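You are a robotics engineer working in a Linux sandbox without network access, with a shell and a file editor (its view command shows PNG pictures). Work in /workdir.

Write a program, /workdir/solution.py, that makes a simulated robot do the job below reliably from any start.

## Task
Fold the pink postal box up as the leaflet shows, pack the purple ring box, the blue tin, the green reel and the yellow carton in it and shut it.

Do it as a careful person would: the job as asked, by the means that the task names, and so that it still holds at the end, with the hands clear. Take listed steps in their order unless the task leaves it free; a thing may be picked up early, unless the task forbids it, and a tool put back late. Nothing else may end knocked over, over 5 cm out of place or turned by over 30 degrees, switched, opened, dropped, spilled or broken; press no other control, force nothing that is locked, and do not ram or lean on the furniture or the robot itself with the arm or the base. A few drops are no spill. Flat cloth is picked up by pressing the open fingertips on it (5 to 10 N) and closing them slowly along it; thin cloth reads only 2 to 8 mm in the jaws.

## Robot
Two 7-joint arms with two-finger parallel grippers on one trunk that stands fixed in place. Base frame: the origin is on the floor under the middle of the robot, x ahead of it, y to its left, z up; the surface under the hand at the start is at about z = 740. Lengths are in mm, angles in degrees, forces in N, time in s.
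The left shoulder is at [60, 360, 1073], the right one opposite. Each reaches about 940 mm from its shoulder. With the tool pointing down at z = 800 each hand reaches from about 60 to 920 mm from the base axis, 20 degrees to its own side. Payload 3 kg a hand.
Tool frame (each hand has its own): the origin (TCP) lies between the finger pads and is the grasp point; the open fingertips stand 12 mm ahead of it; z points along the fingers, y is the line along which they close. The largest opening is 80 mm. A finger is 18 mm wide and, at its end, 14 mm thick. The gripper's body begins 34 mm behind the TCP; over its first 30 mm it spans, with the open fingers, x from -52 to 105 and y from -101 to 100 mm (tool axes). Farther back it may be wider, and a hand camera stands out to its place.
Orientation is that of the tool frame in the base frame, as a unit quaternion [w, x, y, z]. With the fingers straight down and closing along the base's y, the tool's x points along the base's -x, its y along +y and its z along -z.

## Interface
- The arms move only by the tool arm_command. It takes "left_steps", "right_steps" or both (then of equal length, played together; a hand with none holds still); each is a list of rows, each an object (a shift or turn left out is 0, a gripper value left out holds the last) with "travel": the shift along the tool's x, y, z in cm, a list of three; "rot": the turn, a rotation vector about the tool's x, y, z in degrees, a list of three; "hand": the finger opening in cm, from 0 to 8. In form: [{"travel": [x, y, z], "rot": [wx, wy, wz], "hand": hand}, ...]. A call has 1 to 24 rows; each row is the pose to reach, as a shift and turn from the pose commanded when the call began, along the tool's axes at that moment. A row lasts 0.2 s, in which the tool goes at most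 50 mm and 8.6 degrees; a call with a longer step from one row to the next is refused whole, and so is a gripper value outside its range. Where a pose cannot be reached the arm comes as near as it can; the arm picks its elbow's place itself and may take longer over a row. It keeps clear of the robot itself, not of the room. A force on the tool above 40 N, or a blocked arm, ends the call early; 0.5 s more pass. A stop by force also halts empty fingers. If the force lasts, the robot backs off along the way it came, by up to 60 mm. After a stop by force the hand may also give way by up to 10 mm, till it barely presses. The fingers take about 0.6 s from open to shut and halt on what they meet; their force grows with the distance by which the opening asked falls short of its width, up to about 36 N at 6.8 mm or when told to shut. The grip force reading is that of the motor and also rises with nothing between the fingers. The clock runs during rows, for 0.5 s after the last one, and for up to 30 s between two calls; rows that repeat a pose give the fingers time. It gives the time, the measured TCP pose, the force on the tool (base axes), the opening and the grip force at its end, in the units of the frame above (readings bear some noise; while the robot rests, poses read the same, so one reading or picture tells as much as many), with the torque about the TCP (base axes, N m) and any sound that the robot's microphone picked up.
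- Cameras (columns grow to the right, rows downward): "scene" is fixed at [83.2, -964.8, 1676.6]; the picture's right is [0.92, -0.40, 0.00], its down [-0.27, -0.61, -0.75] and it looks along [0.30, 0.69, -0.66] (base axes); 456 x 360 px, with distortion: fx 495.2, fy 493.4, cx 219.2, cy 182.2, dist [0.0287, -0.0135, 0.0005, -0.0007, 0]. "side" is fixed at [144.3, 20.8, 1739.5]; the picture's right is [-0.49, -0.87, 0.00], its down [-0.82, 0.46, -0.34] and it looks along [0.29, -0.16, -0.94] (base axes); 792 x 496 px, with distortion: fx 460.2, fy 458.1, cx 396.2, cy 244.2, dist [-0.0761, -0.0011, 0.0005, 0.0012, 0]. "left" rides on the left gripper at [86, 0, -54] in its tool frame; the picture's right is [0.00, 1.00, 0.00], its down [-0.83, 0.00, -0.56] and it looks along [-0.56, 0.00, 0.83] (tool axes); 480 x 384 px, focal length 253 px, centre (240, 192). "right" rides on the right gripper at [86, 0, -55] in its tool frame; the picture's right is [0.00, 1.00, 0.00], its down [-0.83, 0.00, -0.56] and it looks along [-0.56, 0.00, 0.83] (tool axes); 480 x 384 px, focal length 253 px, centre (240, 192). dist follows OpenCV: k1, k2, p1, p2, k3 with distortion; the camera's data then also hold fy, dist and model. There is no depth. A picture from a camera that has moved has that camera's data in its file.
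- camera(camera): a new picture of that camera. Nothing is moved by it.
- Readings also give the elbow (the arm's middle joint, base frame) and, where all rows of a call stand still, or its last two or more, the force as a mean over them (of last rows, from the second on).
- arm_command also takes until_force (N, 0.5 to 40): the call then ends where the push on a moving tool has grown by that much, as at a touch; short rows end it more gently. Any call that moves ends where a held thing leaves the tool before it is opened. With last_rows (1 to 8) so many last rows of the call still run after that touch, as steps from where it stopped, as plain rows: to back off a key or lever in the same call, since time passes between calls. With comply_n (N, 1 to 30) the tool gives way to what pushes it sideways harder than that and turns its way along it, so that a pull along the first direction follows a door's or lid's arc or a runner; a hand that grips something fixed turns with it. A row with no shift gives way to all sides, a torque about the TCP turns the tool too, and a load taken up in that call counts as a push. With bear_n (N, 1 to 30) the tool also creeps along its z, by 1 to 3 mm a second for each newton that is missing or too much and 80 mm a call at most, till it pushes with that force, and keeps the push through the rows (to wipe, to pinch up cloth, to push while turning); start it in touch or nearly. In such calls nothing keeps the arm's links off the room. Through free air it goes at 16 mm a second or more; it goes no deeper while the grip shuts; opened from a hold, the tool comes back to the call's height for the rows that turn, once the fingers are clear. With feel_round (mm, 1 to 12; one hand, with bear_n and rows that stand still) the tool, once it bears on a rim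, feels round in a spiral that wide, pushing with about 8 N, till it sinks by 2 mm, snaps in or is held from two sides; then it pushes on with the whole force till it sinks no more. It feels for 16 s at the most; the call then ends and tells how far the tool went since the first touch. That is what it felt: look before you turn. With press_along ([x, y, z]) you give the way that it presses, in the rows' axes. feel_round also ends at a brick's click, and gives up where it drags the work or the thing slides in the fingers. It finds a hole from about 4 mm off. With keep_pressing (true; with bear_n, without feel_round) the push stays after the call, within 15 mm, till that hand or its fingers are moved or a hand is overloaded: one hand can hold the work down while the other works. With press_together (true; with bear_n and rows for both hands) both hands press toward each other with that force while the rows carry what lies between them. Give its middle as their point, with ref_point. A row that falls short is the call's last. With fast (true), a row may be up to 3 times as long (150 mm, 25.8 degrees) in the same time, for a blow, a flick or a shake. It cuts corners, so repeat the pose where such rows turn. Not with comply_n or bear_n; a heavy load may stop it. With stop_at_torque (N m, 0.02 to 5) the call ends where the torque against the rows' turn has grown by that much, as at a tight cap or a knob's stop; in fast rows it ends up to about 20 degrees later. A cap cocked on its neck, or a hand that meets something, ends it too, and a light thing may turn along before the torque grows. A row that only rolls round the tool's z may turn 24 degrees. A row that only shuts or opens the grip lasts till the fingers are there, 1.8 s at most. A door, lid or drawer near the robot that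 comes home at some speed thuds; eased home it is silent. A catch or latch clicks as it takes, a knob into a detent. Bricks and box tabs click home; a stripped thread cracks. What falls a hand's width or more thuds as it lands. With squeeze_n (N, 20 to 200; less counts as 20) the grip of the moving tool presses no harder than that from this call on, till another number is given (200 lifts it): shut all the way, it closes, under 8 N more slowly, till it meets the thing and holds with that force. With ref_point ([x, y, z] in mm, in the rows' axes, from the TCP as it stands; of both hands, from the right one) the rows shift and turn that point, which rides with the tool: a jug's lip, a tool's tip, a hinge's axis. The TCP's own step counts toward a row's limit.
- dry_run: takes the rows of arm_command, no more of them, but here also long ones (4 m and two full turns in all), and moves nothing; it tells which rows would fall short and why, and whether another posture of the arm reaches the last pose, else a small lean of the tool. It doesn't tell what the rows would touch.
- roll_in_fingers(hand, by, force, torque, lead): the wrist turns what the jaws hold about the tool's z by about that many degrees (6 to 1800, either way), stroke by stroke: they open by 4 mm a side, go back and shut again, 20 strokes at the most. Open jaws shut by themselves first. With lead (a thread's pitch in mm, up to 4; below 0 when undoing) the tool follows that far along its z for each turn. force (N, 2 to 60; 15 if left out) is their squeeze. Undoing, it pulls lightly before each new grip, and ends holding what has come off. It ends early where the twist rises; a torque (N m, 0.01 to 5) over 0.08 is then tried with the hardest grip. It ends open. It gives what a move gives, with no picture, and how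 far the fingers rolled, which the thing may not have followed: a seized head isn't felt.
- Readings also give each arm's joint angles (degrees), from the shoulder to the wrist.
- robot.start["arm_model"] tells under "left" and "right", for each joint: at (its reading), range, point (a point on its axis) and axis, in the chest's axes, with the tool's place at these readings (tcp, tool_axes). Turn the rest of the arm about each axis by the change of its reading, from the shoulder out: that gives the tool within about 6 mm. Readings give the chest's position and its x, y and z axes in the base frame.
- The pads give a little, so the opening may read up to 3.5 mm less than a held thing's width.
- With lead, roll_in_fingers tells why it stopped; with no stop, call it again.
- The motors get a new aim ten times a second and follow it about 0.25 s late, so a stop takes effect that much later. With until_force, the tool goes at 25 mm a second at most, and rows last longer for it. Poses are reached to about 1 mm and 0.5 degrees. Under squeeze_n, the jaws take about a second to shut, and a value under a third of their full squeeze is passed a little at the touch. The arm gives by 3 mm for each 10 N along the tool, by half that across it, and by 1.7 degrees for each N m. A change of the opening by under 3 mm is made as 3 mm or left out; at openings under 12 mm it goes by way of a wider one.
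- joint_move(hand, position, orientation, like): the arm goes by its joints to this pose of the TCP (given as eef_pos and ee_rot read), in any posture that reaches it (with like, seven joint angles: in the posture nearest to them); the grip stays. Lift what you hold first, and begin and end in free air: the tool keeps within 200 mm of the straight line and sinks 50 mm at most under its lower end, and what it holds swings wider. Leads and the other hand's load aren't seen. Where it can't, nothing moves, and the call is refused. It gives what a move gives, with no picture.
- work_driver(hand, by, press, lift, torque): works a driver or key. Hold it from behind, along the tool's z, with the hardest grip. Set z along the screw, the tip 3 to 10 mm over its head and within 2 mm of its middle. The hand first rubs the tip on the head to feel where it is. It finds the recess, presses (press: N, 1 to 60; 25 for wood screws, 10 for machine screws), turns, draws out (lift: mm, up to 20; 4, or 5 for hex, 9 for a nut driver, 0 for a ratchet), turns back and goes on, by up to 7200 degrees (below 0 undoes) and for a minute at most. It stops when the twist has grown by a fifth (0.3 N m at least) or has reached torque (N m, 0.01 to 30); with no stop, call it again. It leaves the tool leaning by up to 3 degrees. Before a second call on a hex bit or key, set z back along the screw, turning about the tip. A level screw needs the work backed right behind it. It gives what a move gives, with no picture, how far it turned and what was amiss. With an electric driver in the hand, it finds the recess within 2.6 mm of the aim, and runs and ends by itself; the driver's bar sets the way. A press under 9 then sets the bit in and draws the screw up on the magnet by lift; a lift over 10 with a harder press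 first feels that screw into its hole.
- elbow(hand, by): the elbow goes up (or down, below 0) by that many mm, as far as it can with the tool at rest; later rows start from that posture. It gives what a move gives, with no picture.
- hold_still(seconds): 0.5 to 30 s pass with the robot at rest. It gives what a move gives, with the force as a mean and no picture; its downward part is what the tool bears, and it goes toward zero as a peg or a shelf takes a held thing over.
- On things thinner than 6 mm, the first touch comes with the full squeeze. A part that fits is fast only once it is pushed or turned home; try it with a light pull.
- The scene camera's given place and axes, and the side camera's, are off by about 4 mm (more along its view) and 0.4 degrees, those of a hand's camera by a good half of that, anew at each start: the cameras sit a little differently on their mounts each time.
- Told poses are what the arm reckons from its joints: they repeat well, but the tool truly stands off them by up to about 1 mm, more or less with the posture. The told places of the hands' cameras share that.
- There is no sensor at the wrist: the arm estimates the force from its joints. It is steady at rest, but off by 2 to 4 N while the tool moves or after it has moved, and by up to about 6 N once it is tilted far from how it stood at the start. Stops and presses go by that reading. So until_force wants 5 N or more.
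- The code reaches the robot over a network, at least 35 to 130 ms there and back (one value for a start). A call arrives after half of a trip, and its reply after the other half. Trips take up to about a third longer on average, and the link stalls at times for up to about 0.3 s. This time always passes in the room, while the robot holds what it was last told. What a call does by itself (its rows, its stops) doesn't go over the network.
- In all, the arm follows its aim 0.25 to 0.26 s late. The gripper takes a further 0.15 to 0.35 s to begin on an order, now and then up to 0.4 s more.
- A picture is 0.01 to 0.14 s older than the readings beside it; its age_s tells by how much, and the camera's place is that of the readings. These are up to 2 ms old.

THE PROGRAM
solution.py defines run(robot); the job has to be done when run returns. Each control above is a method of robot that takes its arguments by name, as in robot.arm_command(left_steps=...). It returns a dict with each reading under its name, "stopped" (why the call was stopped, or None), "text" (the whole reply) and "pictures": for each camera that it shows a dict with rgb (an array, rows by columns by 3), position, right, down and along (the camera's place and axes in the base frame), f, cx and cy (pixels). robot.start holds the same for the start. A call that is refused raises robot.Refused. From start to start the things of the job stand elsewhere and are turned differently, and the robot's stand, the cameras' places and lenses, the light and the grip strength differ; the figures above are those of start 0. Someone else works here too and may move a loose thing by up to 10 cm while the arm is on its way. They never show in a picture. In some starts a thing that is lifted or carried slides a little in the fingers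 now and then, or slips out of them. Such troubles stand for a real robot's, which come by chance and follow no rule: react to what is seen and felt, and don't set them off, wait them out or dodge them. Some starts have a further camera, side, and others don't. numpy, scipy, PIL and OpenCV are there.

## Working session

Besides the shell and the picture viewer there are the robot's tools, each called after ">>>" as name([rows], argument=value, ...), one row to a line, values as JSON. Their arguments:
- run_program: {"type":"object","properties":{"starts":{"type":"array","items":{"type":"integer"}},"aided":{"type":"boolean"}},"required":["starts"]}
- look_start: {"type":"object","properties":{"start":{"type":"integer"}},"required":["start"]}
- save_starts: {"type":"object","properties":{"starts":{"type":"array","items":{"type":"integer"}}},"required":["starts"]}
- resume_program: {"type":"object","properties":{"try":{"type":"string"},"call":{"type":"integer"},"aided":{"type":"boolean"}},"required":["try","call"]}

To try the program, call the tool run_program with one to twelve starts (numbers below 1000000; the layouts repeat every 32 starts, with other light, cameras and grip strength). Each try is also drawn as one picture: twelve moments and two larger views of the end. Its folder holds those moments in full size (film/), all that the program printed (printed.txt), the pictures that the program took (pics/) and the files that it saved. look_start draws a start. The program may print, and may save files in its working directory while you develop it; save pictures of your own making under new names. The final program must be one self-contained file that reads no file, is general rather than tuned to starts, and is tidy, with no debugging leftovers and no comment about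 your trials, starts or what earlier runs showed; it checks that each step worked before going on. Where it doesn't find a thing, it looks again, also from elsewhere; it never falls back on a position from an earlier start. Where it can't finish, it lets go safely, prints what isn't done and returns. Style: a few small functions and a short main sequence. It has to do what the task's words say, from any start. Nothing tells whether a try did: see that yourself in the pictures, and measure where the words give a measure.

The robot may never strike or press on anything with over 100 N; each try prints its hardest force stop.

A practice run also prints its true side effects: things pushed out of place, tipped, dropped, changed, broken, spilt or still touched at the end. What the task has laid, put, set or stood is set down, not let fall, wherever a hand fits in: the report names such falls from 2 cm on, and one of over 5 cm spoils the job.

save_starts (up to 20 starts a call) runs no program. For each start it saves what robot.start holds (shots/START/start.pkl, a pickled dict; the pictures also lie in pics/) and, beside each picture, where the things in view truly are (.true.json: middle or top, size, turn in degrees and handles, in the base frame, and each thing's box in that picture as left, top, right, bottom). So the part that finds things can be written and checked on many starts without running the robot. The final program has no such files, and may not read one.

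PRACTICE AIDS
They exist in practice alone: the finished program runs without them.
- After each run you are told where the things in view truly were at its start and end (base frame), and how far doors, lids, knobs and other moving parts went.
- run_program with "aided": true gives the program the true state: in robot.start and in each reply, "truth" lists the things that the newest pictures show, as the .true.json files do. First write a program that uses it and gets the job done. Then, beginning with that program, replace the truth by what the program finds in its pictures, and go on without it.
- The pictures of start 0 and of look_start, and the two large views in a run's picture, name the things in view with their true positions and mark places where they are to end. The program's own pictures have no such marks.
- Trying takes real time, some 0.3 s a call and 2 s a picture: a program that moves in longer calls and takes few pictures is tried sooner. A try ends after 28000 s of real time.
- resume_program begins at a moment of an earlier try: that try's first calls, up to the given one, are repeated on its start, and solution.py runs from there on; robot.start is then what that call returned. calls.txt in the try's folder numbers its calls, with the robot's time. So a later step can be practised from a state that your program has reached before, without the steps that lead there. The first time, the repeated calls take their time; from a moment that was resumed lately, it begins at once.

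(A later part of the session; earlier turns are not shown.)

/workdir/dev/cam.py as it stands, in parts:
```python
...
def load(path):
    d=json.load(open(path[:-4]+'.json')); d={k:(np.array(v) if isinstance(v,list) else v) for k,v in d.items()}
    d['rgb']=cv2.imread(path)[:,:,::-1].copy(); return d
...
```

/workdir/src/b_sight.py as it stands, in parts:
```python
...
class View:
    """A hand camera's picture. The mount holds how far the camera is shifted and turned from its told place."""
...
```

```bash
cd /workdir; cat src/d_pack.py src/e_job.py src/t_spy.py; cat dev/spy.sh dev/build.sh dev/rs.sh; ls runs | tail -30
```

```text
# ---------------------------------------------------------------- packing

def side_of(place):
    return -1 if place.origin[1] > MIDDLE else 1


def lean_at(place):
    """How far the nearer hand has to lean toward the robot, or away from it, to get at a place."""
    return np.interp(from_shoulder(place.origin), (315, 375, 745, 820), (-20, 0, 0, 25))


def grasp(name, places, either_way):
    """The frame of a grasp that keeps the fingers clear of the other things, and the width that it takes."""
    place, (length, width, _) = places[name], THINGS[name].size
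    turns = range(0, 360, 15 if 2 * THINGS[name].corner == width else 90)
    grasps = [(place.sub(0, 0, a), length if a % 180 else width) for a in turns if either_way or length == width or a % 180]

    def merit(option):
        room = min([60] + [np.linalg.norm(option[0].at(0, y) - other.origin)
                           for y in (-45, 45) for other in places.values() if other is not place])
        return room - (wrap(option[0].yaw - 180 - 10 * side_of(place)) / 18) ** 2
    return max(grasps, key=merit)


def approach(arms, eyes, name, either_way):
    """Brings the nearer hand over a thing, following it if it has been moved; returns the hand and its grasp."""
    for _ in range(4):
        place = eyes.places[name]
        side, (start, _) = side_of(place), grasp(name, eyes.places, either_way)
        views = eyes.views(**{HAND[side]: start.pose((0, 0, 110), 0, lean_at(place), grip=80)}, waiting=-side)
        if not eyes.spot(views, name):
            eyes.search([name])
        elif np.linalg.norm(eyes.places[name].origin - place.origin) < 12:
            return HAND[side], *grasp(name, eyes.places, either_way)
    raise Trouble('I cannot get over the ' + name)


def pick_up(arms, hand, start, width, floor, lean):
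    at = lambda z, speed, grip=None: start.pose((0, 0, z), 0, lean, grip=grip, speed=speed)
    arms.move(**{hand: [at(55, 25, width + (14 if floor else 24))]})
    if arms.move(**{hand: [at(floor + 5 + abs(lean) / 7, 5)]}, until_force=8):
        raise Trouble('a finger landed on something')
    if abs(arms.grip(hand, 0, squeeze_n=20) - width) > 5:
        raise Trouble('the thing is not in the fingers')


def set_down(arms, hand, route, floor, lean):
    """Carries a thing low along a route and lowers it by touch at the end; returns whether it got to the floor."""
    at = lambda frame, z, speed: frame.pose((0, 0, z + abs(lean) / 7), 0, lean, speed=speed)
    for frame, height in route:
        arms.travel(height, 30, **{hand: at(frame, height, 30)})
    arms.move(**{hand: [at(frame, floor + 12, 5), at(frame, floor + 3.5, 2)]}, until_force=7)
    return arms.measured(hand).p[2] < at(frame, floor + 19, None).p[2]


def clearance(place, blank, bench):
    """How far a place is from where the blank will be slid, turned and folded."""
    gaps = [abs(place.origin[1] - MIDDLE) - 255]
    for k in np.linspace(0.2, 1, 5):
        x, y, _ = (place.origin - (1 - k) * blank.at(0, 53) - k * bench.at(0, 20)) @ blank.R
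        gaps.append(np.hypot(max(abs(x) - 140, 0), max(abs(y) - 215, 0)))
    return min(gaps)


def park(arms, eyes, name):
    """Moves a thing to a free place beside the room that the folding needs."""
    hand, start, width = approach(arms, eyes, name, True)

    def merit(spot):
        room = [110, 35 + clearance(spot, eyes.frame, bench(eyes)), 35 + clearance(spot, eyes.frame, eyes.frame.sub(0, 33))]
        room += [np.linalg.norm(spot.origin - place.origin) for other, place in eyes.places.items() if other != name]
        return min(room) - np.linalg.norm(spot.origin - start.origin) / 50
    side = -1 if hand == 'left' else 1
    spot = max((Frame(max(eyes.edge + 70, 450) + x, MIDDLE - side * y, 180) for x in range(0, 201, 50) for y in (325, 385)), key=merit)
    pick_up(arms, hand, start, width, 0, lean_at(start))
    set_down(arms, hand, [(spot.sub(0, 0, 0 if width == THINGS[name].size[0] else 90 * side), 45)], 0, lean_at(start))
    let_go(arms, hand, width + 9)
    eyes.places[name] = spot


def put_in(arms, eyes, name):
    """Puts a thing in its place in the box, or back where it was if that place is blocked."""
    if abs(lean_at(eyes.places[name])) > 5:
        return park(arms, eyes, name)
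    hand, start, width = approach(arms, eyes, name, False)
    frame, (x, y) = eyes.frame, THINGS[name].slot
    across, along, _ = (start.origin - frame.origin) @ frame.R
    floor = 3 * (abs(across) < 95 and abs(along) < 65)
    route = [(start, 45), *[(frame.sub(np.sign(across) * 240, y, 270), 45)] * int(abs(across) > 240), (frame.sub(x, y, 270), 62)]
    pick_up(arms, hand, start, width, floor, 0)
    if not set_down(arms, hand, route[1:], 3, 0):
        set_down(arms, hand, [(frame, 62) for frame, _ in route[-2::-1]], floor, 0)
    let_go(arms, hand, width + 9)


# ---------------------------------------------------------------- the job

PROPPED = {'base': 39, 'back': 0}


def bench(eyes):
    """Where the blank is folded."""
    return Frame(np.clip(eyes.edge + 175, 486, 630), MIDDLE, -90)


def lies_at(eyes, goal, distance):
    return np.linalg.norm(eyes.frame.origin - goal.origin) < distance and abs(wrap(eyes.frame.yaw - goal.yaw)) < 4


def placed(frame):
    return {'x': frame.origin[0], 'y': frame.origin[1], 'yaw': frame.yaw}


def repeat(arms, action, look, done, tries=3):
    """Acts and looks till the pictures show it done."""
    for attempt in range(tries + 1):
        if done():
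            return
        if attempt < tries:
            try:
                action()
            except Trouble as trouble:
                print('Drawing back:', trouble)
                withdraw(arms)
            look()
    raise Trouble(f'it is not right after {tries} tries')


def fold(arms, eyes, action, expected, least):
    """Repeats an action till the first of the hinges that it works on stands at the least angle."""
    name = next(iter(expected))
    repeat(arms, action, lambda: eyes.look(expected), lambda: eyes.box[name] >= least)


def make_room(arms, eyes):
    eyes.survey()
    for name in THINGS:
        repeat(arms, lambda: park(arms, eyes, name), lambda: eyes.search([name]),
               lambda: clearance(eyes.places[name], eyes.frame, bench(eyes)) > 38 and abs(lean_at(eyes.places[name])) < 5, 4)


def place_blank(arms, eyes):
    eyes.look()
    for _ in range(3):
        repeat(arms, lambda: slide_blank(arms, eyes.frame, bench(eyes)), lambda: eyes.look(placed(bench(eyes)), True),
               lambda: lies_at(eyes, bench(eyes), 12), 8)
        if eyes.calibrate() and lies_at(eyes, bench(eyes), 16):
            return
    raise Trouble('the views of the blank disagree')


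def fold_sides(arms, eyes):
    for side, hand in HAND.items():
        fold(arms, eyes, lambda: lift_side(arms, eyes.frame, side), {hand + ' side': 22}, 12)
    for side, hand in HAND.items():
        fold(arms, eyes, lambda: crease_side(arms, eyes.frame, side, 134), {hand + ' side': 78}, 70)


def tuck_ears(arms, eyes):
    walls = lambda: {side: eyes.box[hand + ' side'] for side, hand in HAND.items()}
    for side, hand in HAND.items():
        ears = {-1: hand + ' front ear', 1: hand + ' back ear'}
        open_ends = lambda: [end for end, ear in ears.items() if eyes.box[ear] < 75]
        repeat(arms, lambda: fold_ears(arms, eyes.frame, side, open_ends(), walls()),
               lambda: eyes.look({'left side': 76, 'right side': 76, **dict.fromkeys(ears.values(), 88)}), lambda: not open_ends())
    fold(arms, eyes, lambda: square_sides(arms, eyes.frame), {'right side': 78, 'left side': 78}, 75)


def fold_front(arms, eyes):
    def roll():
        frame = eyes.frame
        arms.travel(right=aside(1))
        held = pinch_side(arms, frame, -1, 25, 15, eyes.box['left side'])
        if eyes.box['front'] < 12:
            tip_forward(arms, frame, held)
        (sweep_front if eyes.box['top'] + eyes.box['inner'] < 75 else gather_front)(arms, frame)
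        pinch_front(arms, frame)
        let_go(arms, 'left')
        seat_tabs(arms, frame)
    fold(arms, eyes, roll, {'front': 90, 'top': 85, 'inner': 95, 'left side': 89, 'right side': 89}, 82)
    eyes.box.update({'front': 89.5, 'top': 85, 'inner': 95, 'left side': 89.5, 'right side': 89.5})


def fold_back(arms, eyes):
    goal = Frame(np.interp(eyes.edge, (300, 380, 460), (420, 500, 516)), MIDDLE, -90)

    def tip():
        if eyes.box['base'] > 8:
            stand_tray(arms, eyes.frame, eyes.box['base'], eyes.edge)
            eyes.look({'base': 0, 'back': eyes.box['base']})
        crease_back(arms, eyes.frame, goal)
    repeat(arms, tip, lambda: eyes.look({**PROPPED, **placed(goal)}),
           lambda: eyes.box['base'] > 27 and lies_at(eyes, goal, 25))
    eyes.box['back'] = 0


def fold_on_lid(arms, eyes, action, name, angle, least):
    """Folds a part of the lid, which has to lie flat on the table for it."""
    fold(arms, eyes, lambda: (fold_back(arms, eyes), action(eyes.frame)), {name: angle, **PROPPED}, least)


def fold_flap(arms, eyes):
    tops = iter((128, 134, 140))
    fold_on_lid(arms, eyes, lambda frame: lift_flap(arms, frame), 'flap', 22, 12)
    fold_on_lid(arms, eyes, lambda frame: crease_flap(arms, frame, next(tops)), 'flap', 64, 56)


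def fold_wings(arms, eyes):
    for side, hand in HAND.items():
        fold_on_lid(arms, eyes, lambda frame: lift_wing(arms, frame, side), hand + ' wing', 22, 12)
    for side, hand in HAND.items():
        fold_on_lid(arms, eyes, lambda frame: crease_wing(arms, frame, side, 172), hand + ' wing', 94, 87)


def pack(arms, eyes):
    def packed(name):
        return np.linalg.norm(eyes.places[name].origin - eyes.frame.at(*THINGS[name].slot)) < 8

    def look(name):
        eyes.look({'back': eyes.box['back']})
        peek = eyes.frame.pose((-10, 40, 150), 270, -15, grip=80)
        if not eyes.spot(eyes.views(left=peek, waiting=1), name):
            eyes.search([name])
    repeat(arms, lambda: stand_tray(arms, eyes.frame, eyes.box['base'], eyes.edge), lambda: eyes.look({'base': 0, 'back': 37}),
           lambda: eyes.box['base'] < 6)
    eyes.box['base'] = 0
    for name in THINGS:
        repeat(arms, lambda: put_in(arms, eyes, name), lambda: look(name), lambda: packed(name), 5)


def shut(arms, eyes):
    goal = Frame(max(eyes.edge + 115, 500), MIDDLE, 0)

    def close():
        repeat(arms, lambda: turn_tray(arms, eyes.frame, goal), lambda: eyes.look({'back': 37, **placed(goal)}),
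               lambda: lies_at(eyes, goal, 30))
        shut_lid(arms, eyes.frame, eyes.box['back'])
    repeat(arms, close, lambda: eyes.look({'back': 88, 'lid': 93, 'flap': 85}),
           lambda: eyes.box['back'] > 82 and eyes.box['back'] + eyes.box['lid'] > 174)


STEPS = {'make room': make_room, 'lay the blank square': place_blank, 'fold the sides': fold_sides,
         'fold the ears': tuck_ears, 'roll the front wall': fold_front, 'fold the back wall': fold_back,
         'fold the flap': fold_flap, 'fold the wings': fold_wings, 'pack the things': pack, 'shut the lid': shut}


def run(robot):
    arms = Arms(robot)
    eyes, todo = Eyes(arms), list(STEPS)
    try:
        while todo:
            STEPS[todo[0]](arms, eyes)
            todo.pop(0)
        print('The box is folded, packed and shut.')
    except (Trouble, robot.Refused) as trouble:
        print(f'Not done: {", ".join(todo)} ({trouble}).')
        with suppress(Trouble, robot.Refused):
            withdraw(arms)

np.set_printoptions(suppress=True,linewidth=200,precision=1)
import pickle,traceback
T={}; LOG=[]; JL=[]
class Spy:
    def __init__(s,r): s.r=r; s.start=r.start; s.Refused=r.Refused; s.n=0; s.pics=[]
    def __getattr__(s,n):
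        def f(**k):
            r=getattr(s.r,n)(**k); s.n+=1
            ex=[l for l in r['text'].split('\n') if l.strip() and not l.startswith(('time','left_','right_','chest','stops so','left joints','right joints','hardest'))] if n=='arm_command' else []
            ex=[l for l in ex if 'as much as was asked' not in l and 'bear_n' not in k and not('until_force' in k and 'limit' not in l and 'left the' not in l)]
            if n!='camera':
                JL.append((s.n,n,r['left_eef_pos'],r['left_joint angles'],r['left_elbow'],r['right_eef_pos'],r['right_joint angles'],r['right_elbow']))
                if r['left_elbow'][1]>425 or r['right_elbow'][1]<-470: print(' #%d'%s.n,'elbows',r['left_elbow'][1],r['right_elbow'][1])
            else: pickle.dump(JL,open('joints.pkl','wb'))
            if ex and 'click' not in ex[0] and 'Drawing' not in ex[0]: print(' #%d'%s.n,re.sub(r'\(the readings.*|; the commanded.*','',' | '.join(ex))[:130])
            for t in r.get('truth') or []: T[t['name'].replace('pink postal box','').strip() or 'box']=dict(t,n=s.n)
            return r
        return f
TN={'back':'back wall','flap':'lid flap','front':'front wall','top':'wall top','inner':'inner wall','left wing':'left lid wing','right wing':'right lid wing'}
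LONG={'ring box':'purple ring box','tin':'blue tin','reel':'green reel','carton':'yellow carton'}
SH=lambda k:''.join(w[0] for w in k.split()) if ' ' in k else k
def truth_box(N):
    if 'box' not in N: return {}
    tilt=N['box']['tilt']; b={k:N[TN.get(k,k)]['now']-(tilt if k=='back' else 0) for k in PANELS if 'now' in N.get(TN.get(k,k),{})}; b['base']=tilt
    P=[];Q=[]
    for n,q in (('box',(0,0)),('left side',(-96.5,0)),('right side',(96.5,0)),('front wall',(0,-66.5)),('back wall',(0,66.5))):
        if n in N: P.append(N[n].get('pivot',N[n]['centre'])); Q.append(q)
    if len(P)>1:
        P=np.array(P)[:,:2];Q=np.array(Q,float); Q[:,1]=66.5+(Q[:,1]-66.5)*np.cos(np.radians(tilt)); p=P-P.mean(0); q=Q-Q.mean(0)
        b['yaw']=np.degrees(np.arctan2((q[:,0]*p[:,1]-q[:,1]*p[:,0]).sum(),(p*q).sum())); b['x'],b['y']=P.mean(0)-turn(Z,b['yaw'])[:2,:2]@Q.mean(0)
    return b
_look,_views,_spot,_fit,_cal=Eyes.look,Eyes.views,Eyes.spot,fit_box,Eyes.calibrate
Q=[]
def fit_box(*a): r=_fit(*a); Q.append(r[1]); return r
def views(self,waiting=None,**poses):
    v=_views(self,waiting,**poses); n=self.arms.robot.n
    LOG.append(([f.name for f in traceback.extract_stack()][-5:-1],n,list(poses),{k:t for k,t in T.items() if t['n']>n-len(poses)},dict(edge=self.edge,box=dict(self.box or {}),mounts={h:m.copy() for h,m in self.mounts.items()},places={k:(*p.origin[:2],p.yaw) for k,p in self.places.items()})))
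    pickle.dump(LOG,open('views.pkl','wb')); return v
def look(self,expected=(),*a):
    Q.clear()
    try: return _look(self,expected,*a)
    finally:
        b=self.box; t=truth_box(LOG[-1][3]); n=self.arms.robot.n
        s='#%d %d %d %d'%(n,round(b['x']),round(b['y']),round(wrap(b['yaw'])))
        if 'x' in t:
            e=(b['x']-t['x'],b['y']-t['y'],wrap(b['yaw']-t['yaw']))
            if np.hypot(*e[:2])>1.8 or abs(e[2])>.9: s+=' ERR %.1f %.1f %.1f'%e
        if min(Q)<.86: s+=' q'+','.join('%.2f'%q for q in Q)
        for k in PANELS:
            bad=k in t and abs(b[k]-t[k])>3.5
            if bad and (k in expected or abs(b[k]-t[k])>7): s+=' %s%d/%d'%(SH(k),round(b[k]),round(t[k]))
            elif k in expected and abs(b[k]-look.A.get(k,0))>2.5: s+=' %s%d'%(SH(k),round(b[k]))
        look.A=dict(b); stage=[f.name for f in traceback.extract_stack() if f.name in STAGE][:1]
        open('log.txt','a').write(s+' '+' '.join(stage)+'\n'); COUNT[stage[0] if stage else '']=COUNT.get(stage[0] if stage else '',0)+1
        if 'ERR' in s and not all(b[k]==0 for k in PANELS) or len(Q)>1 or re.search(r' (?!top|inner)[a-z]+-?\d+/',s): print(s)
        pickle.dump(dict(edge=self.edge,box=self.box,mounts=self.mounts,places={k:(*p.origin[:2],p.yaw) for k,p in self.places.items()}),open('state%d.pkl'%n,'wb'))
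look.A={}; COUNT={}; STAGE=[f.__name__ for f in STEPS.values()]
def spot(self,views,name):
    ok=_spot(self,views,name); t=T.get(LONG[name])
    if ok and t and t['n']>self.arms.robot.n-2:
        e=self.places[name].origin[:2]-t['centre'][:2]
        if np.hypot(*e)>(3 if len(views)==1 else 6): print(' #%d'%self.arms.robot.n,name,'off',e)
    elif not ok: print(' #%d'%self.arms.robot.n,name,'unseen')
    return ok
Eyes.look,Eyes.views,Eyes.spot=look,views,spot
_run=run
def run(robot): _run(Spy(robot)); print(list(COUNT.values()))
def revive(robot,state):
    arms=Arms(Spy(robot)); eyes=Eyes(arms); s=pickle.load(open(state,'rb')) if isinstance(state,str) else state
    eyes.edge,eyes.box=s['edge'],s['box']; eyes.places={k:Frame(*p) for k,p in s['places'].items()}
    for h in eyes.mounts: eyes.mounts[h][:]=s['mounts'][h]
    return arms,eyes
#!/bin/bash
# spy.sh [-] : solution with truth logging; with '-', stdin is appended
cd /workdir; cat src/a_motion.py src/b_sight.py src/c_fold.py src/d_pack.py src/e_job.py src/t_spy.py $1 > solution.py
#!/bin/bash
cd /workdir; cat src/a_motion.py src/b_sight.py src/c_fold.py src/d_pack.py src/e_job.py > solution.py
#!/bin/bash
# rs.sh run call : spy build whose run() has arms, eyes revived from that state; body from stdin
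cd /workdir; S=$(python -c "
import pickle,sys,numpy as np
s=pickle.load(open('runs/$1/state$2.pkl','rb'))
f=lambda v: {k:f(x) for k,x in v.items()} if isinstance(v,dict) else [f(x) for x in v] if isinstance(v,(tuple,list,np.ndarray)) else float(v)
print(repr(f(s)))")
( echo "def run(robot):"; echo "    arms,eyes=revive(robot,$S)"; sed 's/^/    /' ) | bash dev/spy.sh -
085_start13
086_start13
087_start21
088_start0
088_start1
088_start11
088_start16
088_start27
088_start3
089_start1
089_start11
089_start12
089_start19
089_start25
089_start3
090_start1
091_start1
091_start2
091_start25
091_start4
091_start5
091_start6
092_start39
092_start40
092_start41
092_start42
092_start46
092_start47
092_start49
092_start50
```

```bash
cd /workdir; ls runs/092_start50 runs/092_start50/pics; cat runs/092_start50/printed.txt; cat runs/092_start50/log.txt; cat dev/mont.py dev/cam.py dev/pl.py
```

```text
runs/092_start50:
calls.txt
film
film.png
joints.pkl
log.txt
pics
printed.txt
solution.py
state12.pkl
state31.pkl
state42.pkl
state51.pkl
views.pkl

runs/092_start50/pics:
000_left.json
000_left.png
000_right.json
000_right.png
000_scene.json
000_scene.png
000_side.json
000_side.png
002_left.json
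002_left.png
003_right.json
003_right.png
006_left.json
006_left.png
007_right.json
007_right.png
010_left.json
010_left.png
011_right.json
011_right.png
013_left.json
013_left.png
014_right.json
014_right.png
018_left.json
018_left.png
030_left.json
030_left.png
031_right.json
031_right.png
034_left.json
034_left.png
035_right.json
035_right.png
037_left.json
037_left.png
038_right.json
038_right.png
048_left.json
048_left.png
049_right.json
049_right.png
052_left.json
052_left.png
053_right.json
053_right.png
062_left.json
062_left.png
063_right.json
063_right.png
 #3 carton unseen
#12 553 -149 -79 q0.12,0.97
#31 552 -150 -79 q0.00,0.92
#42 549 -54 -78 q0.07,0.94
 #50 right hand out of reach, approached as far as the arm can: row 12 (row 12: the arm is stretched; short by 11.0 mm and 0.0 degrees)
 #51 right hand out of reach, approached as far as the arm can: row 1 (row 1: the arm is stretched; short by 32.0 mm and 0.0 degrees) |
Not done: lay the blank square, fold the sides, fold the ears, roll the front wall, fold the back wall, fold the flap, fold the wings, pack the things, shut the lid (stopped in row 2 (left hand): the force on the tool passed its limit at 40 N (the readings are from after the stop); the commanded pose is now the measured one).
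[1, 3]
#12 553 -149 -79 q0.12,0.97 make_room
#31 552 -150 -79 q0.00,0.92 place_blank
#42 549 -54 -78 q0.07,0.94 place_blank
#51 1006 318 -3 ERR 430.0 359.8 86.3 q0.00 place_blank
import sys,cv2,numpy as np,glob,os
# usage: mont.py out cols scale rot files...
out,cols,sc,rot=sys.argv[1],int(sys.argv[2]),float(sys.argv[3]),int(sys.argv[4]); fs=sys.argv[5:]
ims=[]
for f in fs:
    im=cv2.imread(f)
    if rot and ('left' in f or 'right' in f): im=im[::-1,::-1].copy()
    im=cv2.resize(im,None,fx=sc,fy=sc,interpolation=cv2.INTER_CUBIC)
    cv2.putText(im,os.path.basename(f)[:-4],(3,14),0,0.5,(0,255,255),1); ims.append(im)
H=max(i.shape[0] for i in ims);W=max(i.shape[1] for i in ims)
ims=[cv2.copyMakeBorder(i,0,H-i.shape[0],0,W-i.shape[1],cv2.BORDER_CONSTANT) for i in ims]
while len(ims)%cols: ims.append(np.zeros_like(ims[0]))
cv2.imwrite(out,np.vstack([np.hstack(ims[i:i+cols]) for i in range(0,len(ims),cols)]))
import numpy as np, cv2, json, pickle
def load(path):
    d=json.load(open(path[:-4]+'.json')); d={k:(np.array(v) if isinstance(v,list) else v) for k,v in d.items()}
    d['rgb']=cv2.imread(path)[:,:,::-1].copy(); return d
def ray(p,uv):
    K=np.array([[p['f'],0,p['cx']],[0,p.get('fy',p['f']),p['cy']],[0,0,1]])
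    n=cv2.undistortPoints(np.array(uv,float).reshape(-1,1,2),K,np.array(p.get('dist',np.zeros(5)),float)).reshape(-1,2)
    return n[:,:1]*p['right']+n[:,1:]*p['down']+p['along']
def onz(p,uv,z):
    d=ray(p,uv); return p['position']+d*((z-p['position'][2])/d[:,2:])
def proj(p,P):
    P=np.array(P,float).reshape(-1,3)-p['position']; c=np.stack([P@p['right'],P@p['down'],P@p['along']],1)
    x,y=c[:,0]/c[:,2],c[:,1]/c[:,2]; k=p.get('dist',np.zeros(5)); r=x*x+y*y; s=1+k[0]*r+k[1]*r*r
    xd=x*s+2*k[2]*x*y+k[3]*(r+2*x*x); yd=y*s+k[2]*(r+2*y*y)+2*k[3]*x*y
    return np.stack([xd*p['f']+p['cx'],yd*p.get('fy',p['f'])+p['cy']],1)
def tri(obs):
    A=np.zeros((3,3));b=np.zeros(3)
    for p,uv in obs:
        d=ray(p,uv)[0]; d/=np.linalg.norm(d); M=np.eye(3)-np.outer(d,d); A+=M; b+=M@p['position']
    return np.linalg.solve(A,b)
import pickle,sys
a,b=int(sys.argv[2]),int(sys.argv[3])
for v in pickle.load(open(f'runs/{sys.argv[1]}/views.pkl','rb')):
    if a<=v[1]<=b: print(v[0][-2:],v[1],v[2],{k.split()[1]:[round(x) for x in t['centre'][:2]] for k,t in v[3].items() if k.split()[0] in('purple','blue','green','yellow')},{k:[round(x) for x in p] for k,p in v[4]['places'].items()},v[4]['edge'])
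```

```bash
cd /workdir; ls runs/092_start46/pics | tail; cat runs/092_start46/printed.txt; cat runs/092_start46/log.txt; ls dev
```

```text
041_right.json
041_right.png
045_left.json
045_left.png
046_right.json
046_right.png
049_left.json
049_left.png
050_right.json
050_right.png
 #9 ring box off [0.2 3.4]
Drawing back: the thing is not in the fingers
 #30 tin unseen
 #33 tin unseen
 #37 tin unseen
 #40 tin unseen
Not done: make room, lay the blank square, fold the sides, fold the ears, roll the front wall, fold the back wall, fold the flap, fold the wings, pack the things, shut the lid (I cannot find the tin).
[1]
#6 601 -29 -85 ERR 1.5 3.4 -0.0 q0.64 make_room
build.sh
cam.py
data.py
ed.py
exp.py
fake.py
fk.py
jl.py
last.sh
lib0.py
mk.sh
mk2.sh
mont.py
ortho.py
outline.py
pl.py
res.sh
rs.sh
shut.txt
spy.sh
stage.py
ti.py
tv.py
v.py
wall.py
whole.txt
```

```bash
cd /workdir; P=runs/092_start50/pics; python dev/mont.py /tmp/m.png 4 0.9 1 $P/002_left.png $P/003_right.png $P/010_left.png $P/011_right.png $P/013_left.png $P/014_right.png $P/030_left.png $P/031_right.png $P/034_left.png $P/035_right.png $P/037_left.png $P/038_right.png $P/048_left.png $P/049_right.png $P/052_left.png $P/053_right.png $P/062_left.png $P/063_right.png; cat dev/data.py dev/v.py dev/tv.py dev/ti.py | head -150
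```

```text
import sys,glob,os,pickle,re; sys.path.insert(0,'/workdir/dev')
from cam import *
def looks(run):
    """[(tag,[pictures],truth,names)] of a run"""
    L=pickle.load(open(run+'/looks.pkl','rb'))
    files=sorted(f for f in glob.glob(run+'/pics/*.png') if re.search(r'/\d+_(left|right)\.png',f) and not os.path.basename(f).startswith('000'))
    out=[];i=0
    for tag,n,N in L:
        k=1 if tag.startswith(('hover','put')) else 2
        out.append((tag,files[i:i+k],N)); i+=k
    return out,len(files)-i
if __name__=='__main__':
    for r in sorted(glob.glob('runs/*/looks.pkl')):
        o,rest=looks(os.path.dirname(r)); print(r[5:-10],len(o),rest,end=' | ')
import sys,time; sys.path.insert(0,'/workdir/dev')
from data import *
exec(''.join(open('/workdir/src/%s.py'%n).read() for n in ('a_motion','b_sight')))
np.set_printoptions(suppress=True,linewidth=200,precision=2)
EDGE={0:300,22:400,13:450,16:350,18:400,11:300,27:400,21:300,9:450,2:400,7:350}
def draw(view,box,scale=2):
    im=cv2.resize((np.clip(view.rgb*0.8,0,1)*255).astype(np.uint8)[:,:,::-1],None,fx=scale,fy=scale,interpolation=cv2.INTER_CUBIC)
    for f in faces(box,view.eye): cv2.polylines(im,[np.round(((view.project(f)+.5)*scale-.5)*8).astype(np.int32)],True,(0,120,0),1,cv2.LINE_AA,3)
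    return im
def calib(run):
    o,_=looks(run); M={h:np.zeros(6) for h in HAND.values()}; edge=EDGE[int(run.split('start')[1])%32]
    V=[View(load(f),M[f[:-4].split('_')[-1]]) for t,fs,_ in o if t in('survey','survey2','start') for f in fs]
    maps=[card_map(v,edge+460) for v in V]
    box=locate(V[:2],maps[:2],dict(FLAT,x=550,y=0,yaw=0),range(0,360,6))
    box,_=refine(V,box,dict(x=20,y=20,yaw=10)); box,q=refine(V,box,dict(x=20,y=20,yaw=10),list(M.values()))
    return o,M,V,box,q,edge
TN={'back':'back wall','lid':'lid','flap':'lid flap','front':'front wall','top':'wall top','inner':'inner wall','left wing':'left lid wing','right wing':'right lid wing'}
def truth_box(N,prev):
    b=dict(prev); tilt=N['box']['tilt'] if 'box' in N else prev['base']
    for k in PANELS:
        n=TN.get(k,k)
        if n in N and 'now' in N[n]: b[k]=N[n]['now']-(tilt if k=='back' else 0)
    b['base']=tilt
    P=[];Q=[]
    for n,q in (('box',(0,0)),('left side',(-96.5,0)),('right side',(96.5,0)),('front wall',(0,-66.5)),('back wall',(0,66.5))):
        if n in N: P.append(N[n].get('pivot',N[n]['centre'])); Q.append(q)
    if len(P)>1:
        P=np.array(P)[:,:2];Q=np.array(Q,float); Q[:,1]=66.5+(Q[:,1]-66.5)*np.cos(np.radians(tilt)); p=P-P.mean(0); q=Q-Q.mean(0)
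        b['yaw']=np.degrees(np.arctan2((q[:,0]*p[:,1]-q[:,1]*p[:,0]).sum(),(p*q).sum())); b['x'],b['y']=P.mean(0)-turn(Z,b['yaw'])[:2,:2]@Q.mean(0)
    return b
SH=lambda k:''.join(w[0] for w in k.split()) if ' ' in k else k
def diff(b,t,tol=3): return 'd %.1f %.1f %.1f '%(b['x']-t['x'],b['y']-t['y'],wrap(b['yaw']-t['yaw']))+' '.join('%s %d/%d'%(SH(k),round(b[k]),round(t[k])) for k in PANELS if abs(b[k]-t[k])>tol)
def expect(tag,b,cnt):
    b=dict(b); h=('left','right')[cnt.get(tag,0)%2]; cnt[tag]=cnt.get(tag,0)+1
    b.update({'lift side':{h+' side':22},'side':{h+' side':78},'ears':{h+' front ear':88,h+' back ear':88},'front':{'front':90,'top':85,'inner':95,'left side':89,'right side':89},
      'back':{'base':35},'lift flap':{'flap':22},'flap':{'flap':65},'lift wing':{h+' wing':17},'wing':{h+' wing':94},'stood':{'base':0,'back':35},'turned':{'yaw':0},'shut':{'back':88,'lid':93,'flap':85}}.get(tag,{}))
    return b
exec(open('/workdir/dev/v.py').read())
for run in sys.argv[1:]:
    o,M,V,box,q,edge=calib('runs/'+run); cnt={}; tb=box; print(run)
    for tag,fs,N in o:
        if len(fs)<2 or tag.startswith('surv'): continue
        t=time.time(); V=[View(load(f),M[f[:-4].split('_')[-1]]) for f in fs]; tb=truth_box(N,tb)
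        box,q=fit_box(V,expect(tag,box,cnt),edge+460,range(-90,91,6) if tag=='slid' else (-6,0,6))
        print('%-10s'%tag,os.path.basename(fs[0])[:3],'q %.2f'%q,diff(box,tb),'%.0fs'%(time.time()-t))
exec(open('/workdir/dev/v.py').read())
LONG={'ring box':'purple ring box','tin':'blue tin','reel':'green reel','carton':'yellow carton'}
def err(name,p,t):
    d=p.origin[:2]-t['centre'][:2]; return '%4.1f %4.1f'%tuple(d)+('' if THINGS[name].corner>20 else ' a%d'%round(wrap(p.yaw-t['yaw'],90 if name=='ring box' else 180)))
if __name__=='__main__':
  for run in sys.argv[1:]:
    o,M,V,box,q,edge=calib('runs/'+run); print(run,'edge',edge,front_edge(V[:2]))
    N={}
    for t,_,n in o[:3]: N.update(n)
    for name,l in LONG.items():
        c=sorted([c for v in V for c in find_thing(v,name,edge)],key=lambda c:c[1]); bad=[c[1] for c in c if np.linalg.norm(c[0].origin[:2]-N[l]['centre'][:2])>25]
        print('  %-8s'%name,err(name,c[0][0],N[l]),'m%.1f'%c[0][1],'n',len(c),'best wrong',np.round(bad[:1],1))
    for tag,fs,n in o:
        if tag in('carton','turned','stood'):
            VV=[View(load(f),M[f[:-4].split('_')[-1]]) for f in fs]; print('\n  ',tag,end=' ')
            for name,l in LONG.items():
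                for v in VV:
                    c=sorted(find_thing(v,name,edge),key=lambda c:c[1]); print(name[:4],*((err(name,c[0][0],n[l]),'m%.1f'%c[0][1]) if c and l in n else ('none',len(c))),end='; ')
        if tag.startswith('hover ring'):
            name=tag.split(' ',1)[1]; t0=time.time(); v=View(load(fs[0]),M[fs[0][:-4].split('_')[-1]]); c=sorted(find_thing(v,name,edge),key=lambda c:c[1])
            print('   ',tag,os.path.basename(fs[0])[:3],*( (err(name,c[0][0],n[LONG[name]]),'m%.1f'%c[0][1]) if c and LONG[name] in n else ('none',len(c))),end=';')
    print()
```

View /tmp/m.png

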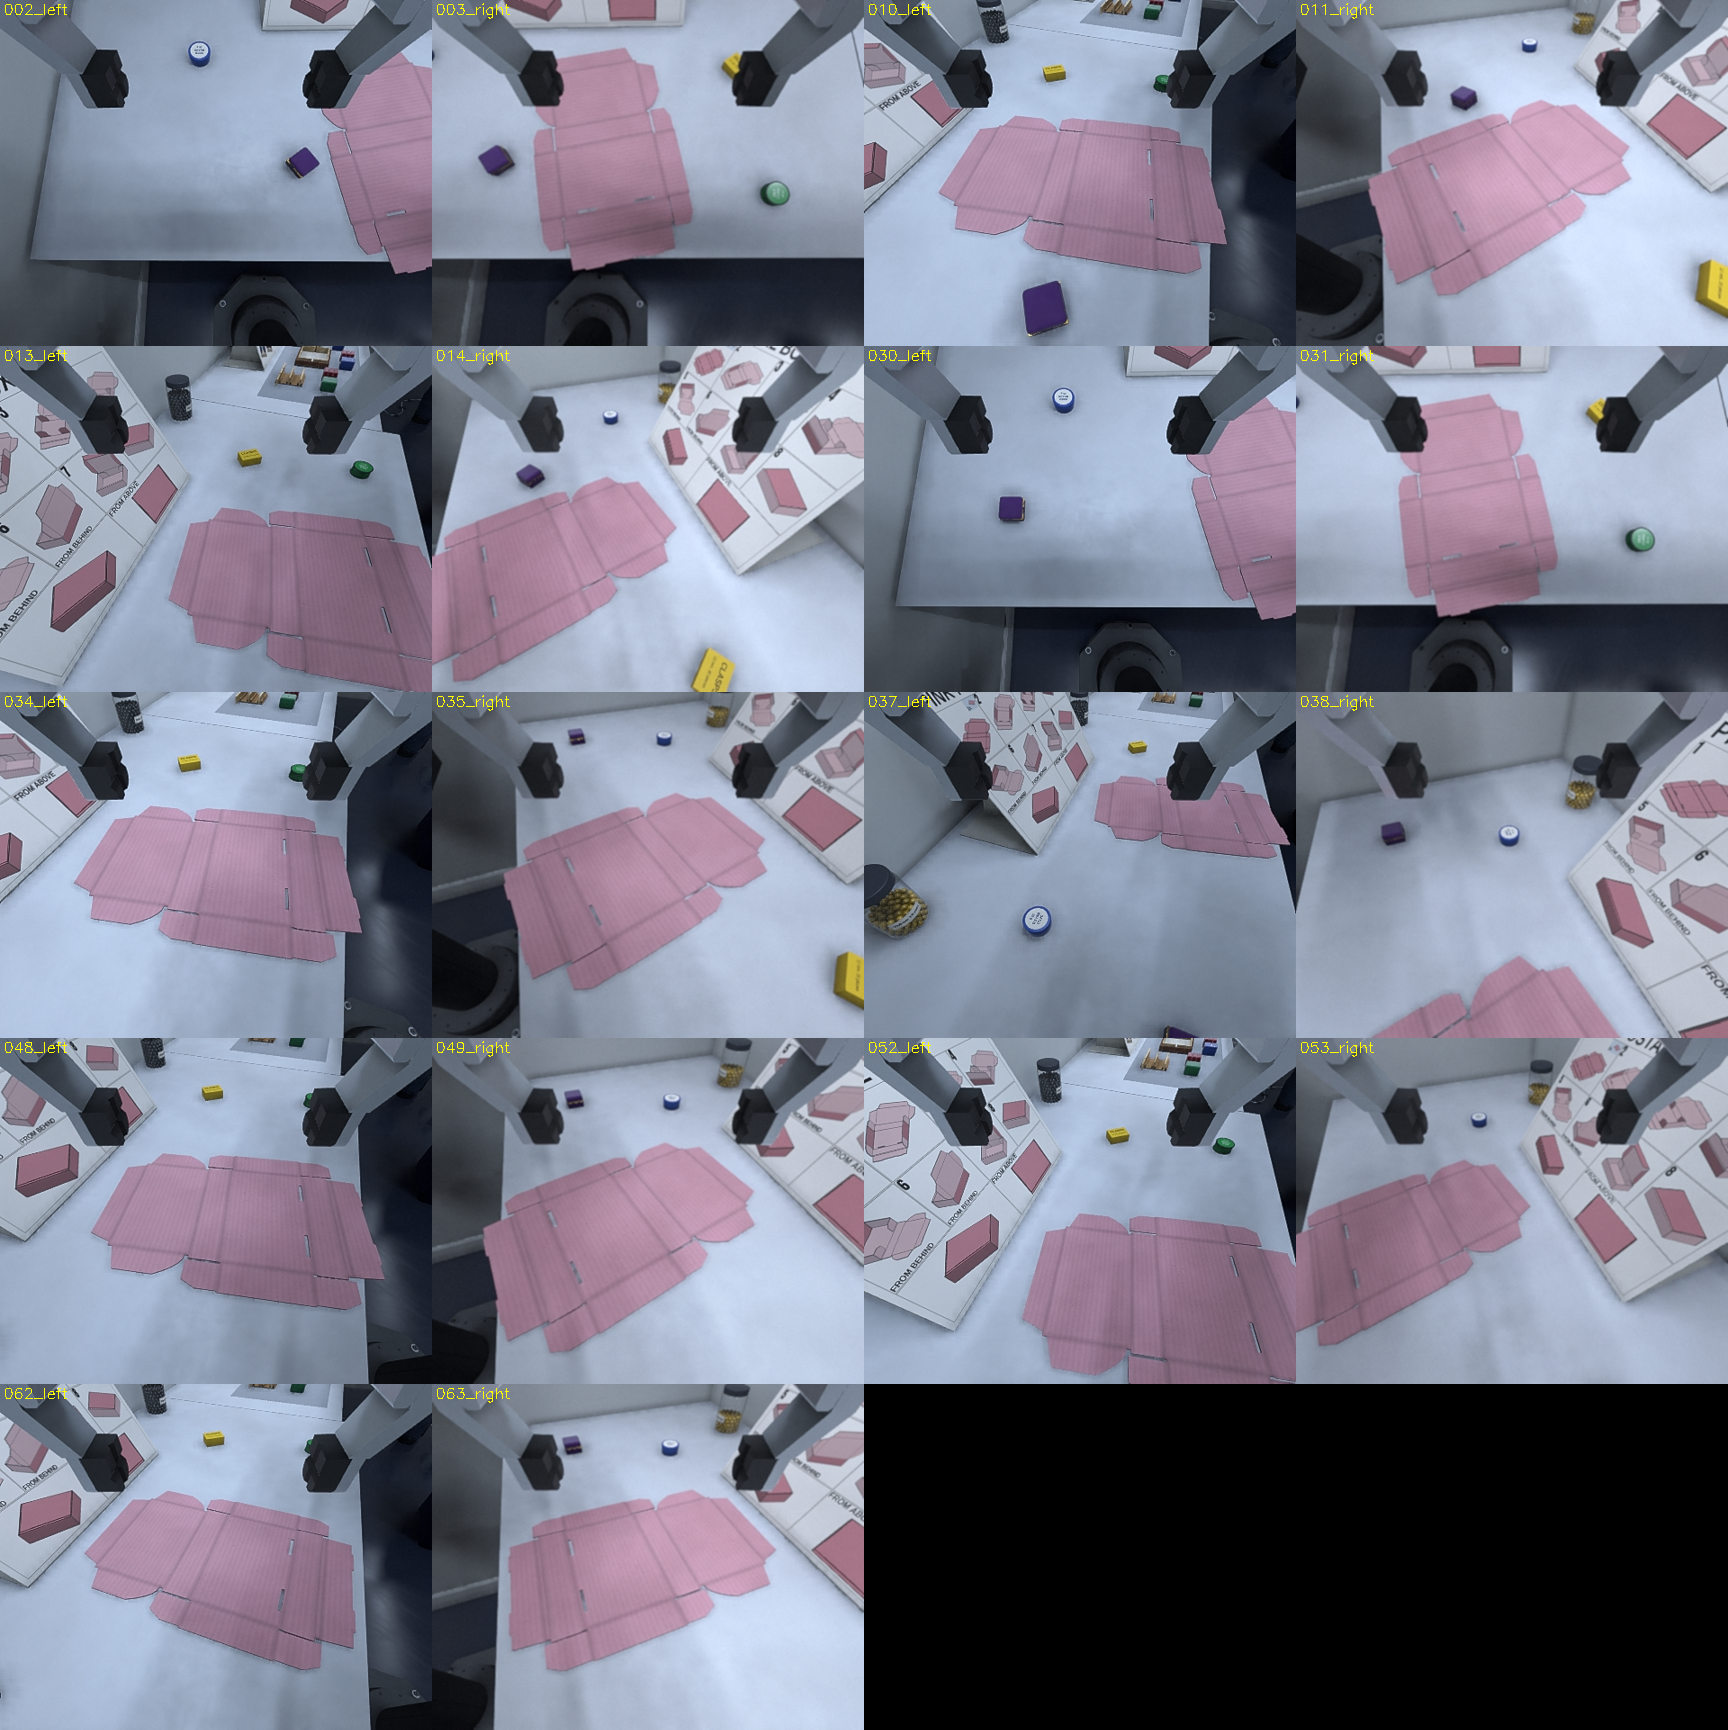

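```bash
cd /workdir; cat > /tmp/a.py <<'E'
exec(open('/workdir/dev/v.py').read())
for n in '002_left 003_right 010_left 011_right 013_left 014_right 034_left 035_right 048_left 049_right 062_left 063_right'.split():
    p=load(f'runs/092_start50/pics/{n}.png'); rgb=p['rgb'].astype(np.float32)
    pale = (rgb.min(2) > 0.8 * rgb.max(2)) & (rgb.min(2) > 90) & (rgb.max(2) < 250)
    v=View(p,np.zeros(6)); print(n,pale.mean().round(2),np.median(rgb[pale],0),v.card.mean().round(2), rgb[30,240], rgb[190,240])
E
python /tmp/a.py; ls shots | head -80; ls shots/0 shots/0/pics
```

```text
002_left 0.17 [155. 132. 156.] 0.0 [43. 49. 57.] [152. 169. 193.]
003_right 0.49 [169. 180. 199.] 0.19 [74. 82. 94.] [164. 128. 150.]
010_left 0.29 [173. 146. 172.] 0.01 [142. 157. 180.] [180. 146. 173.]
011_right 0.49 [183. 192. 213.] 0.25 [185. 198. 222.] [215. 170. 199.]
013_left 0.37 [157. 166. 183.] 0.32 [153. 169. 194.] [151. 122. 146.]
014_right 0.71 [180. 191. 212.] 0.26 [185. 197. 221.] [192. 151. 176.]
034_left 0.3 [178. 150. 178.] 0.01 [155. 172. 197.] [180. 146. 174.]
035_right 0.55 [167. 176. 196.] 0.25 [161. 172. 193.] [189. 150. 174.]
048_left 0.27 [166. 140. 165.] 0.02 [147. 163. 186.] [171. 139. 166.]
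049_right 0.58 [173. 184. 204.] 0.27 [171. 183. 204.] [187. 147. 172.]
062_left 0.29 [173. 147. 173.] 0.02 [154. 171. 195.] [180. 146. 174.]
063_right 0.6 [175. 186. 207.] 0.25 [178. 190. 212.] [201. 160. 185.]
0
1
10
11
12
13
14
15
16
17
18
19
2
20
21
22
23
24
25
26
27
28
29
3
30
31
4
5
6
7
8
9
shots/0:
pics
start.pkl

shots/0/pics:
000_left.json
000_left.png
000_left.true.json
000_right.json
000_right.png
000_right.true.json
000_scene.json
000_scene.png
000_scene.true.json
000_side.json
000_side.png
000_side.true.json
```

```bash
cd /workdir; P=runs/092_start46/pics; ls $P | grep png | tr '\n' ' '; python dev/pl.py 092_start46 0 100; python - <<'E'
import json,glob
for s in (14,18,0,13):
    N={}
    for f in glob.glob(f'shots/{s}/pics/*.true.json'):
        d=json.load(open(f))
        d=d if isinstance(d,list) else d.get('things',d)
        for t in d: N[t['name']]=t
    print(s,[ (k,[round(x) for x in t.get('centre',t.get('top',[]))]) for k,t in N.items() if 'postal' not in k])
E
python dev/mont.py /tmp/m.png 4 0.9 1 $(ls $P/*_left.png $P/*_right.png | grep -v 000_ | sort)
```

```text
000_left.png 000_right.png 000_scene.png 000_side.png 002_left.png 003_right.png 006_left.png 007_right.png 011_left.png 023_left.png 024_right.png 028_left.png 037_left.png 038_right.png 040_left.png 041_right.png 045_left.png 046_right.png 049_left.png 050_right.png ['search', 'pair'] 3 ['left', 'right'] {'ring': [639, 250], 'tin': [808, 219], 'reel': [537, -234], 'carton': [706, -256]} {} None
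['look', 'pair'] 6 ['left', 'right'] {'ring': [639, 250], 'tin': [808, 219], 'reel': [537, -234], 'carton': [706, -256]} {'ring box': [637, 252, 136], 'tin': [809, 222, 59], 'reel': [534, -232, 4], 'carton': [704, -256, 176]} 400.0
['park', 'approach'] 9 ['left'] {'ring': [639, 250], 'tin': [808, 219], 'reel': [537, -234], 'carton': [706, -256]} {'ring box': [637, 252, 136], 'tin': [809, 222, 59], 'reel': [534, -232, 4], 'carton': [704, -256, 176]} 400.0
['search', 'pair'] 19 ['left', 'right'] {'ring': [623, 344], 'tin': [808, 219], 'reel': [537, -234], 'carton': [706, -256]} {'ring box': [620, 345, 180], 'tin': [809, 222, 59], 'reel': [534, -232, 4], 'carton': [704, -256, 176]} 400.0
['park', 'approach'] 22 ['left'] {'ring': [623, 344], 'tin': [808, 219], 'reel': [537, -234], 'carton': [706, -256], 'bead': [1020, 420]} {'ring box': [621, 348, 1], 'tin': [809, 222, 59], 'reel': [534, -232, 4], 'carton': [704, -256, 176]} 400.0
['search', 'pair'] 30 ['left', 'right'] {'ring': [623, 344], 'tin': [859, 255], 'reel': [537, -234], 'carton': [706, -256]} {'ring box': [621, 348, 1], 'tin': [807, 222, -1], 'reel': [534, -232, 4], 'carton': [704, -256, 176]} 400.0
['search', 'pair'] 33 ['left', 'right'] {'ring': [623, 344], 'tin': [859, 255], 'reel': [537, -234], 'carton': [706, -256]} {'ring box': [621, 348, 1], 'tin': [807, 222, -1], 'reel': [534, -232, 4], 'carton': [704, -256, 176]} 400.0
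['search', 'pair'] 37 ['left', 'right'] {'ring': [623, 344], 'tin': [859, 255], 'reel': [537, -234], 'carton': [706, -256]} {'ring box': [621, 348, 1], 'tin': [807, 222, -1], 'reel': [534, -232, 4], 'carton': [704, -256, 176]} 400.0
['search', 'pair'] 40 ['left', 'right'] {'ring': [623, 344], 'tin': [859, 255], 'reel': [537, -234], 'carton': [706, -256]} {'ring box': [621, 348, 1], 'tin': [807, 222, -1], 'reel': [534, -232, 4], 'carton': [704, -256, 176]} 400.0
14 [('purple ring box', [639, 250, 755]), ('blue tin', [808, 219, 751]), ('green reel', [537, -234, 750]), ('yellow carton', [706, -256, 751])]
18 [('purple ring box', [574, 59, 755]), ('blue tin', [807, 254, 751]), ('green reel', [513, -455, 750]), ('yellow carton', [774, -406, 751])]
0 [('purple ring box', [364, 81, 755]), ('blue tin', [540, 237, 751]), ('green reel', [667, -336, 750]), ('yellow carton', [492, -375, 751])]
13 [('purple ring box', [695, 125, 755]), ('blue tin', [719, 204, 751]), ('green reel', [628, -411, 750]), ('yellow carton', [539, -349, 751])]
```

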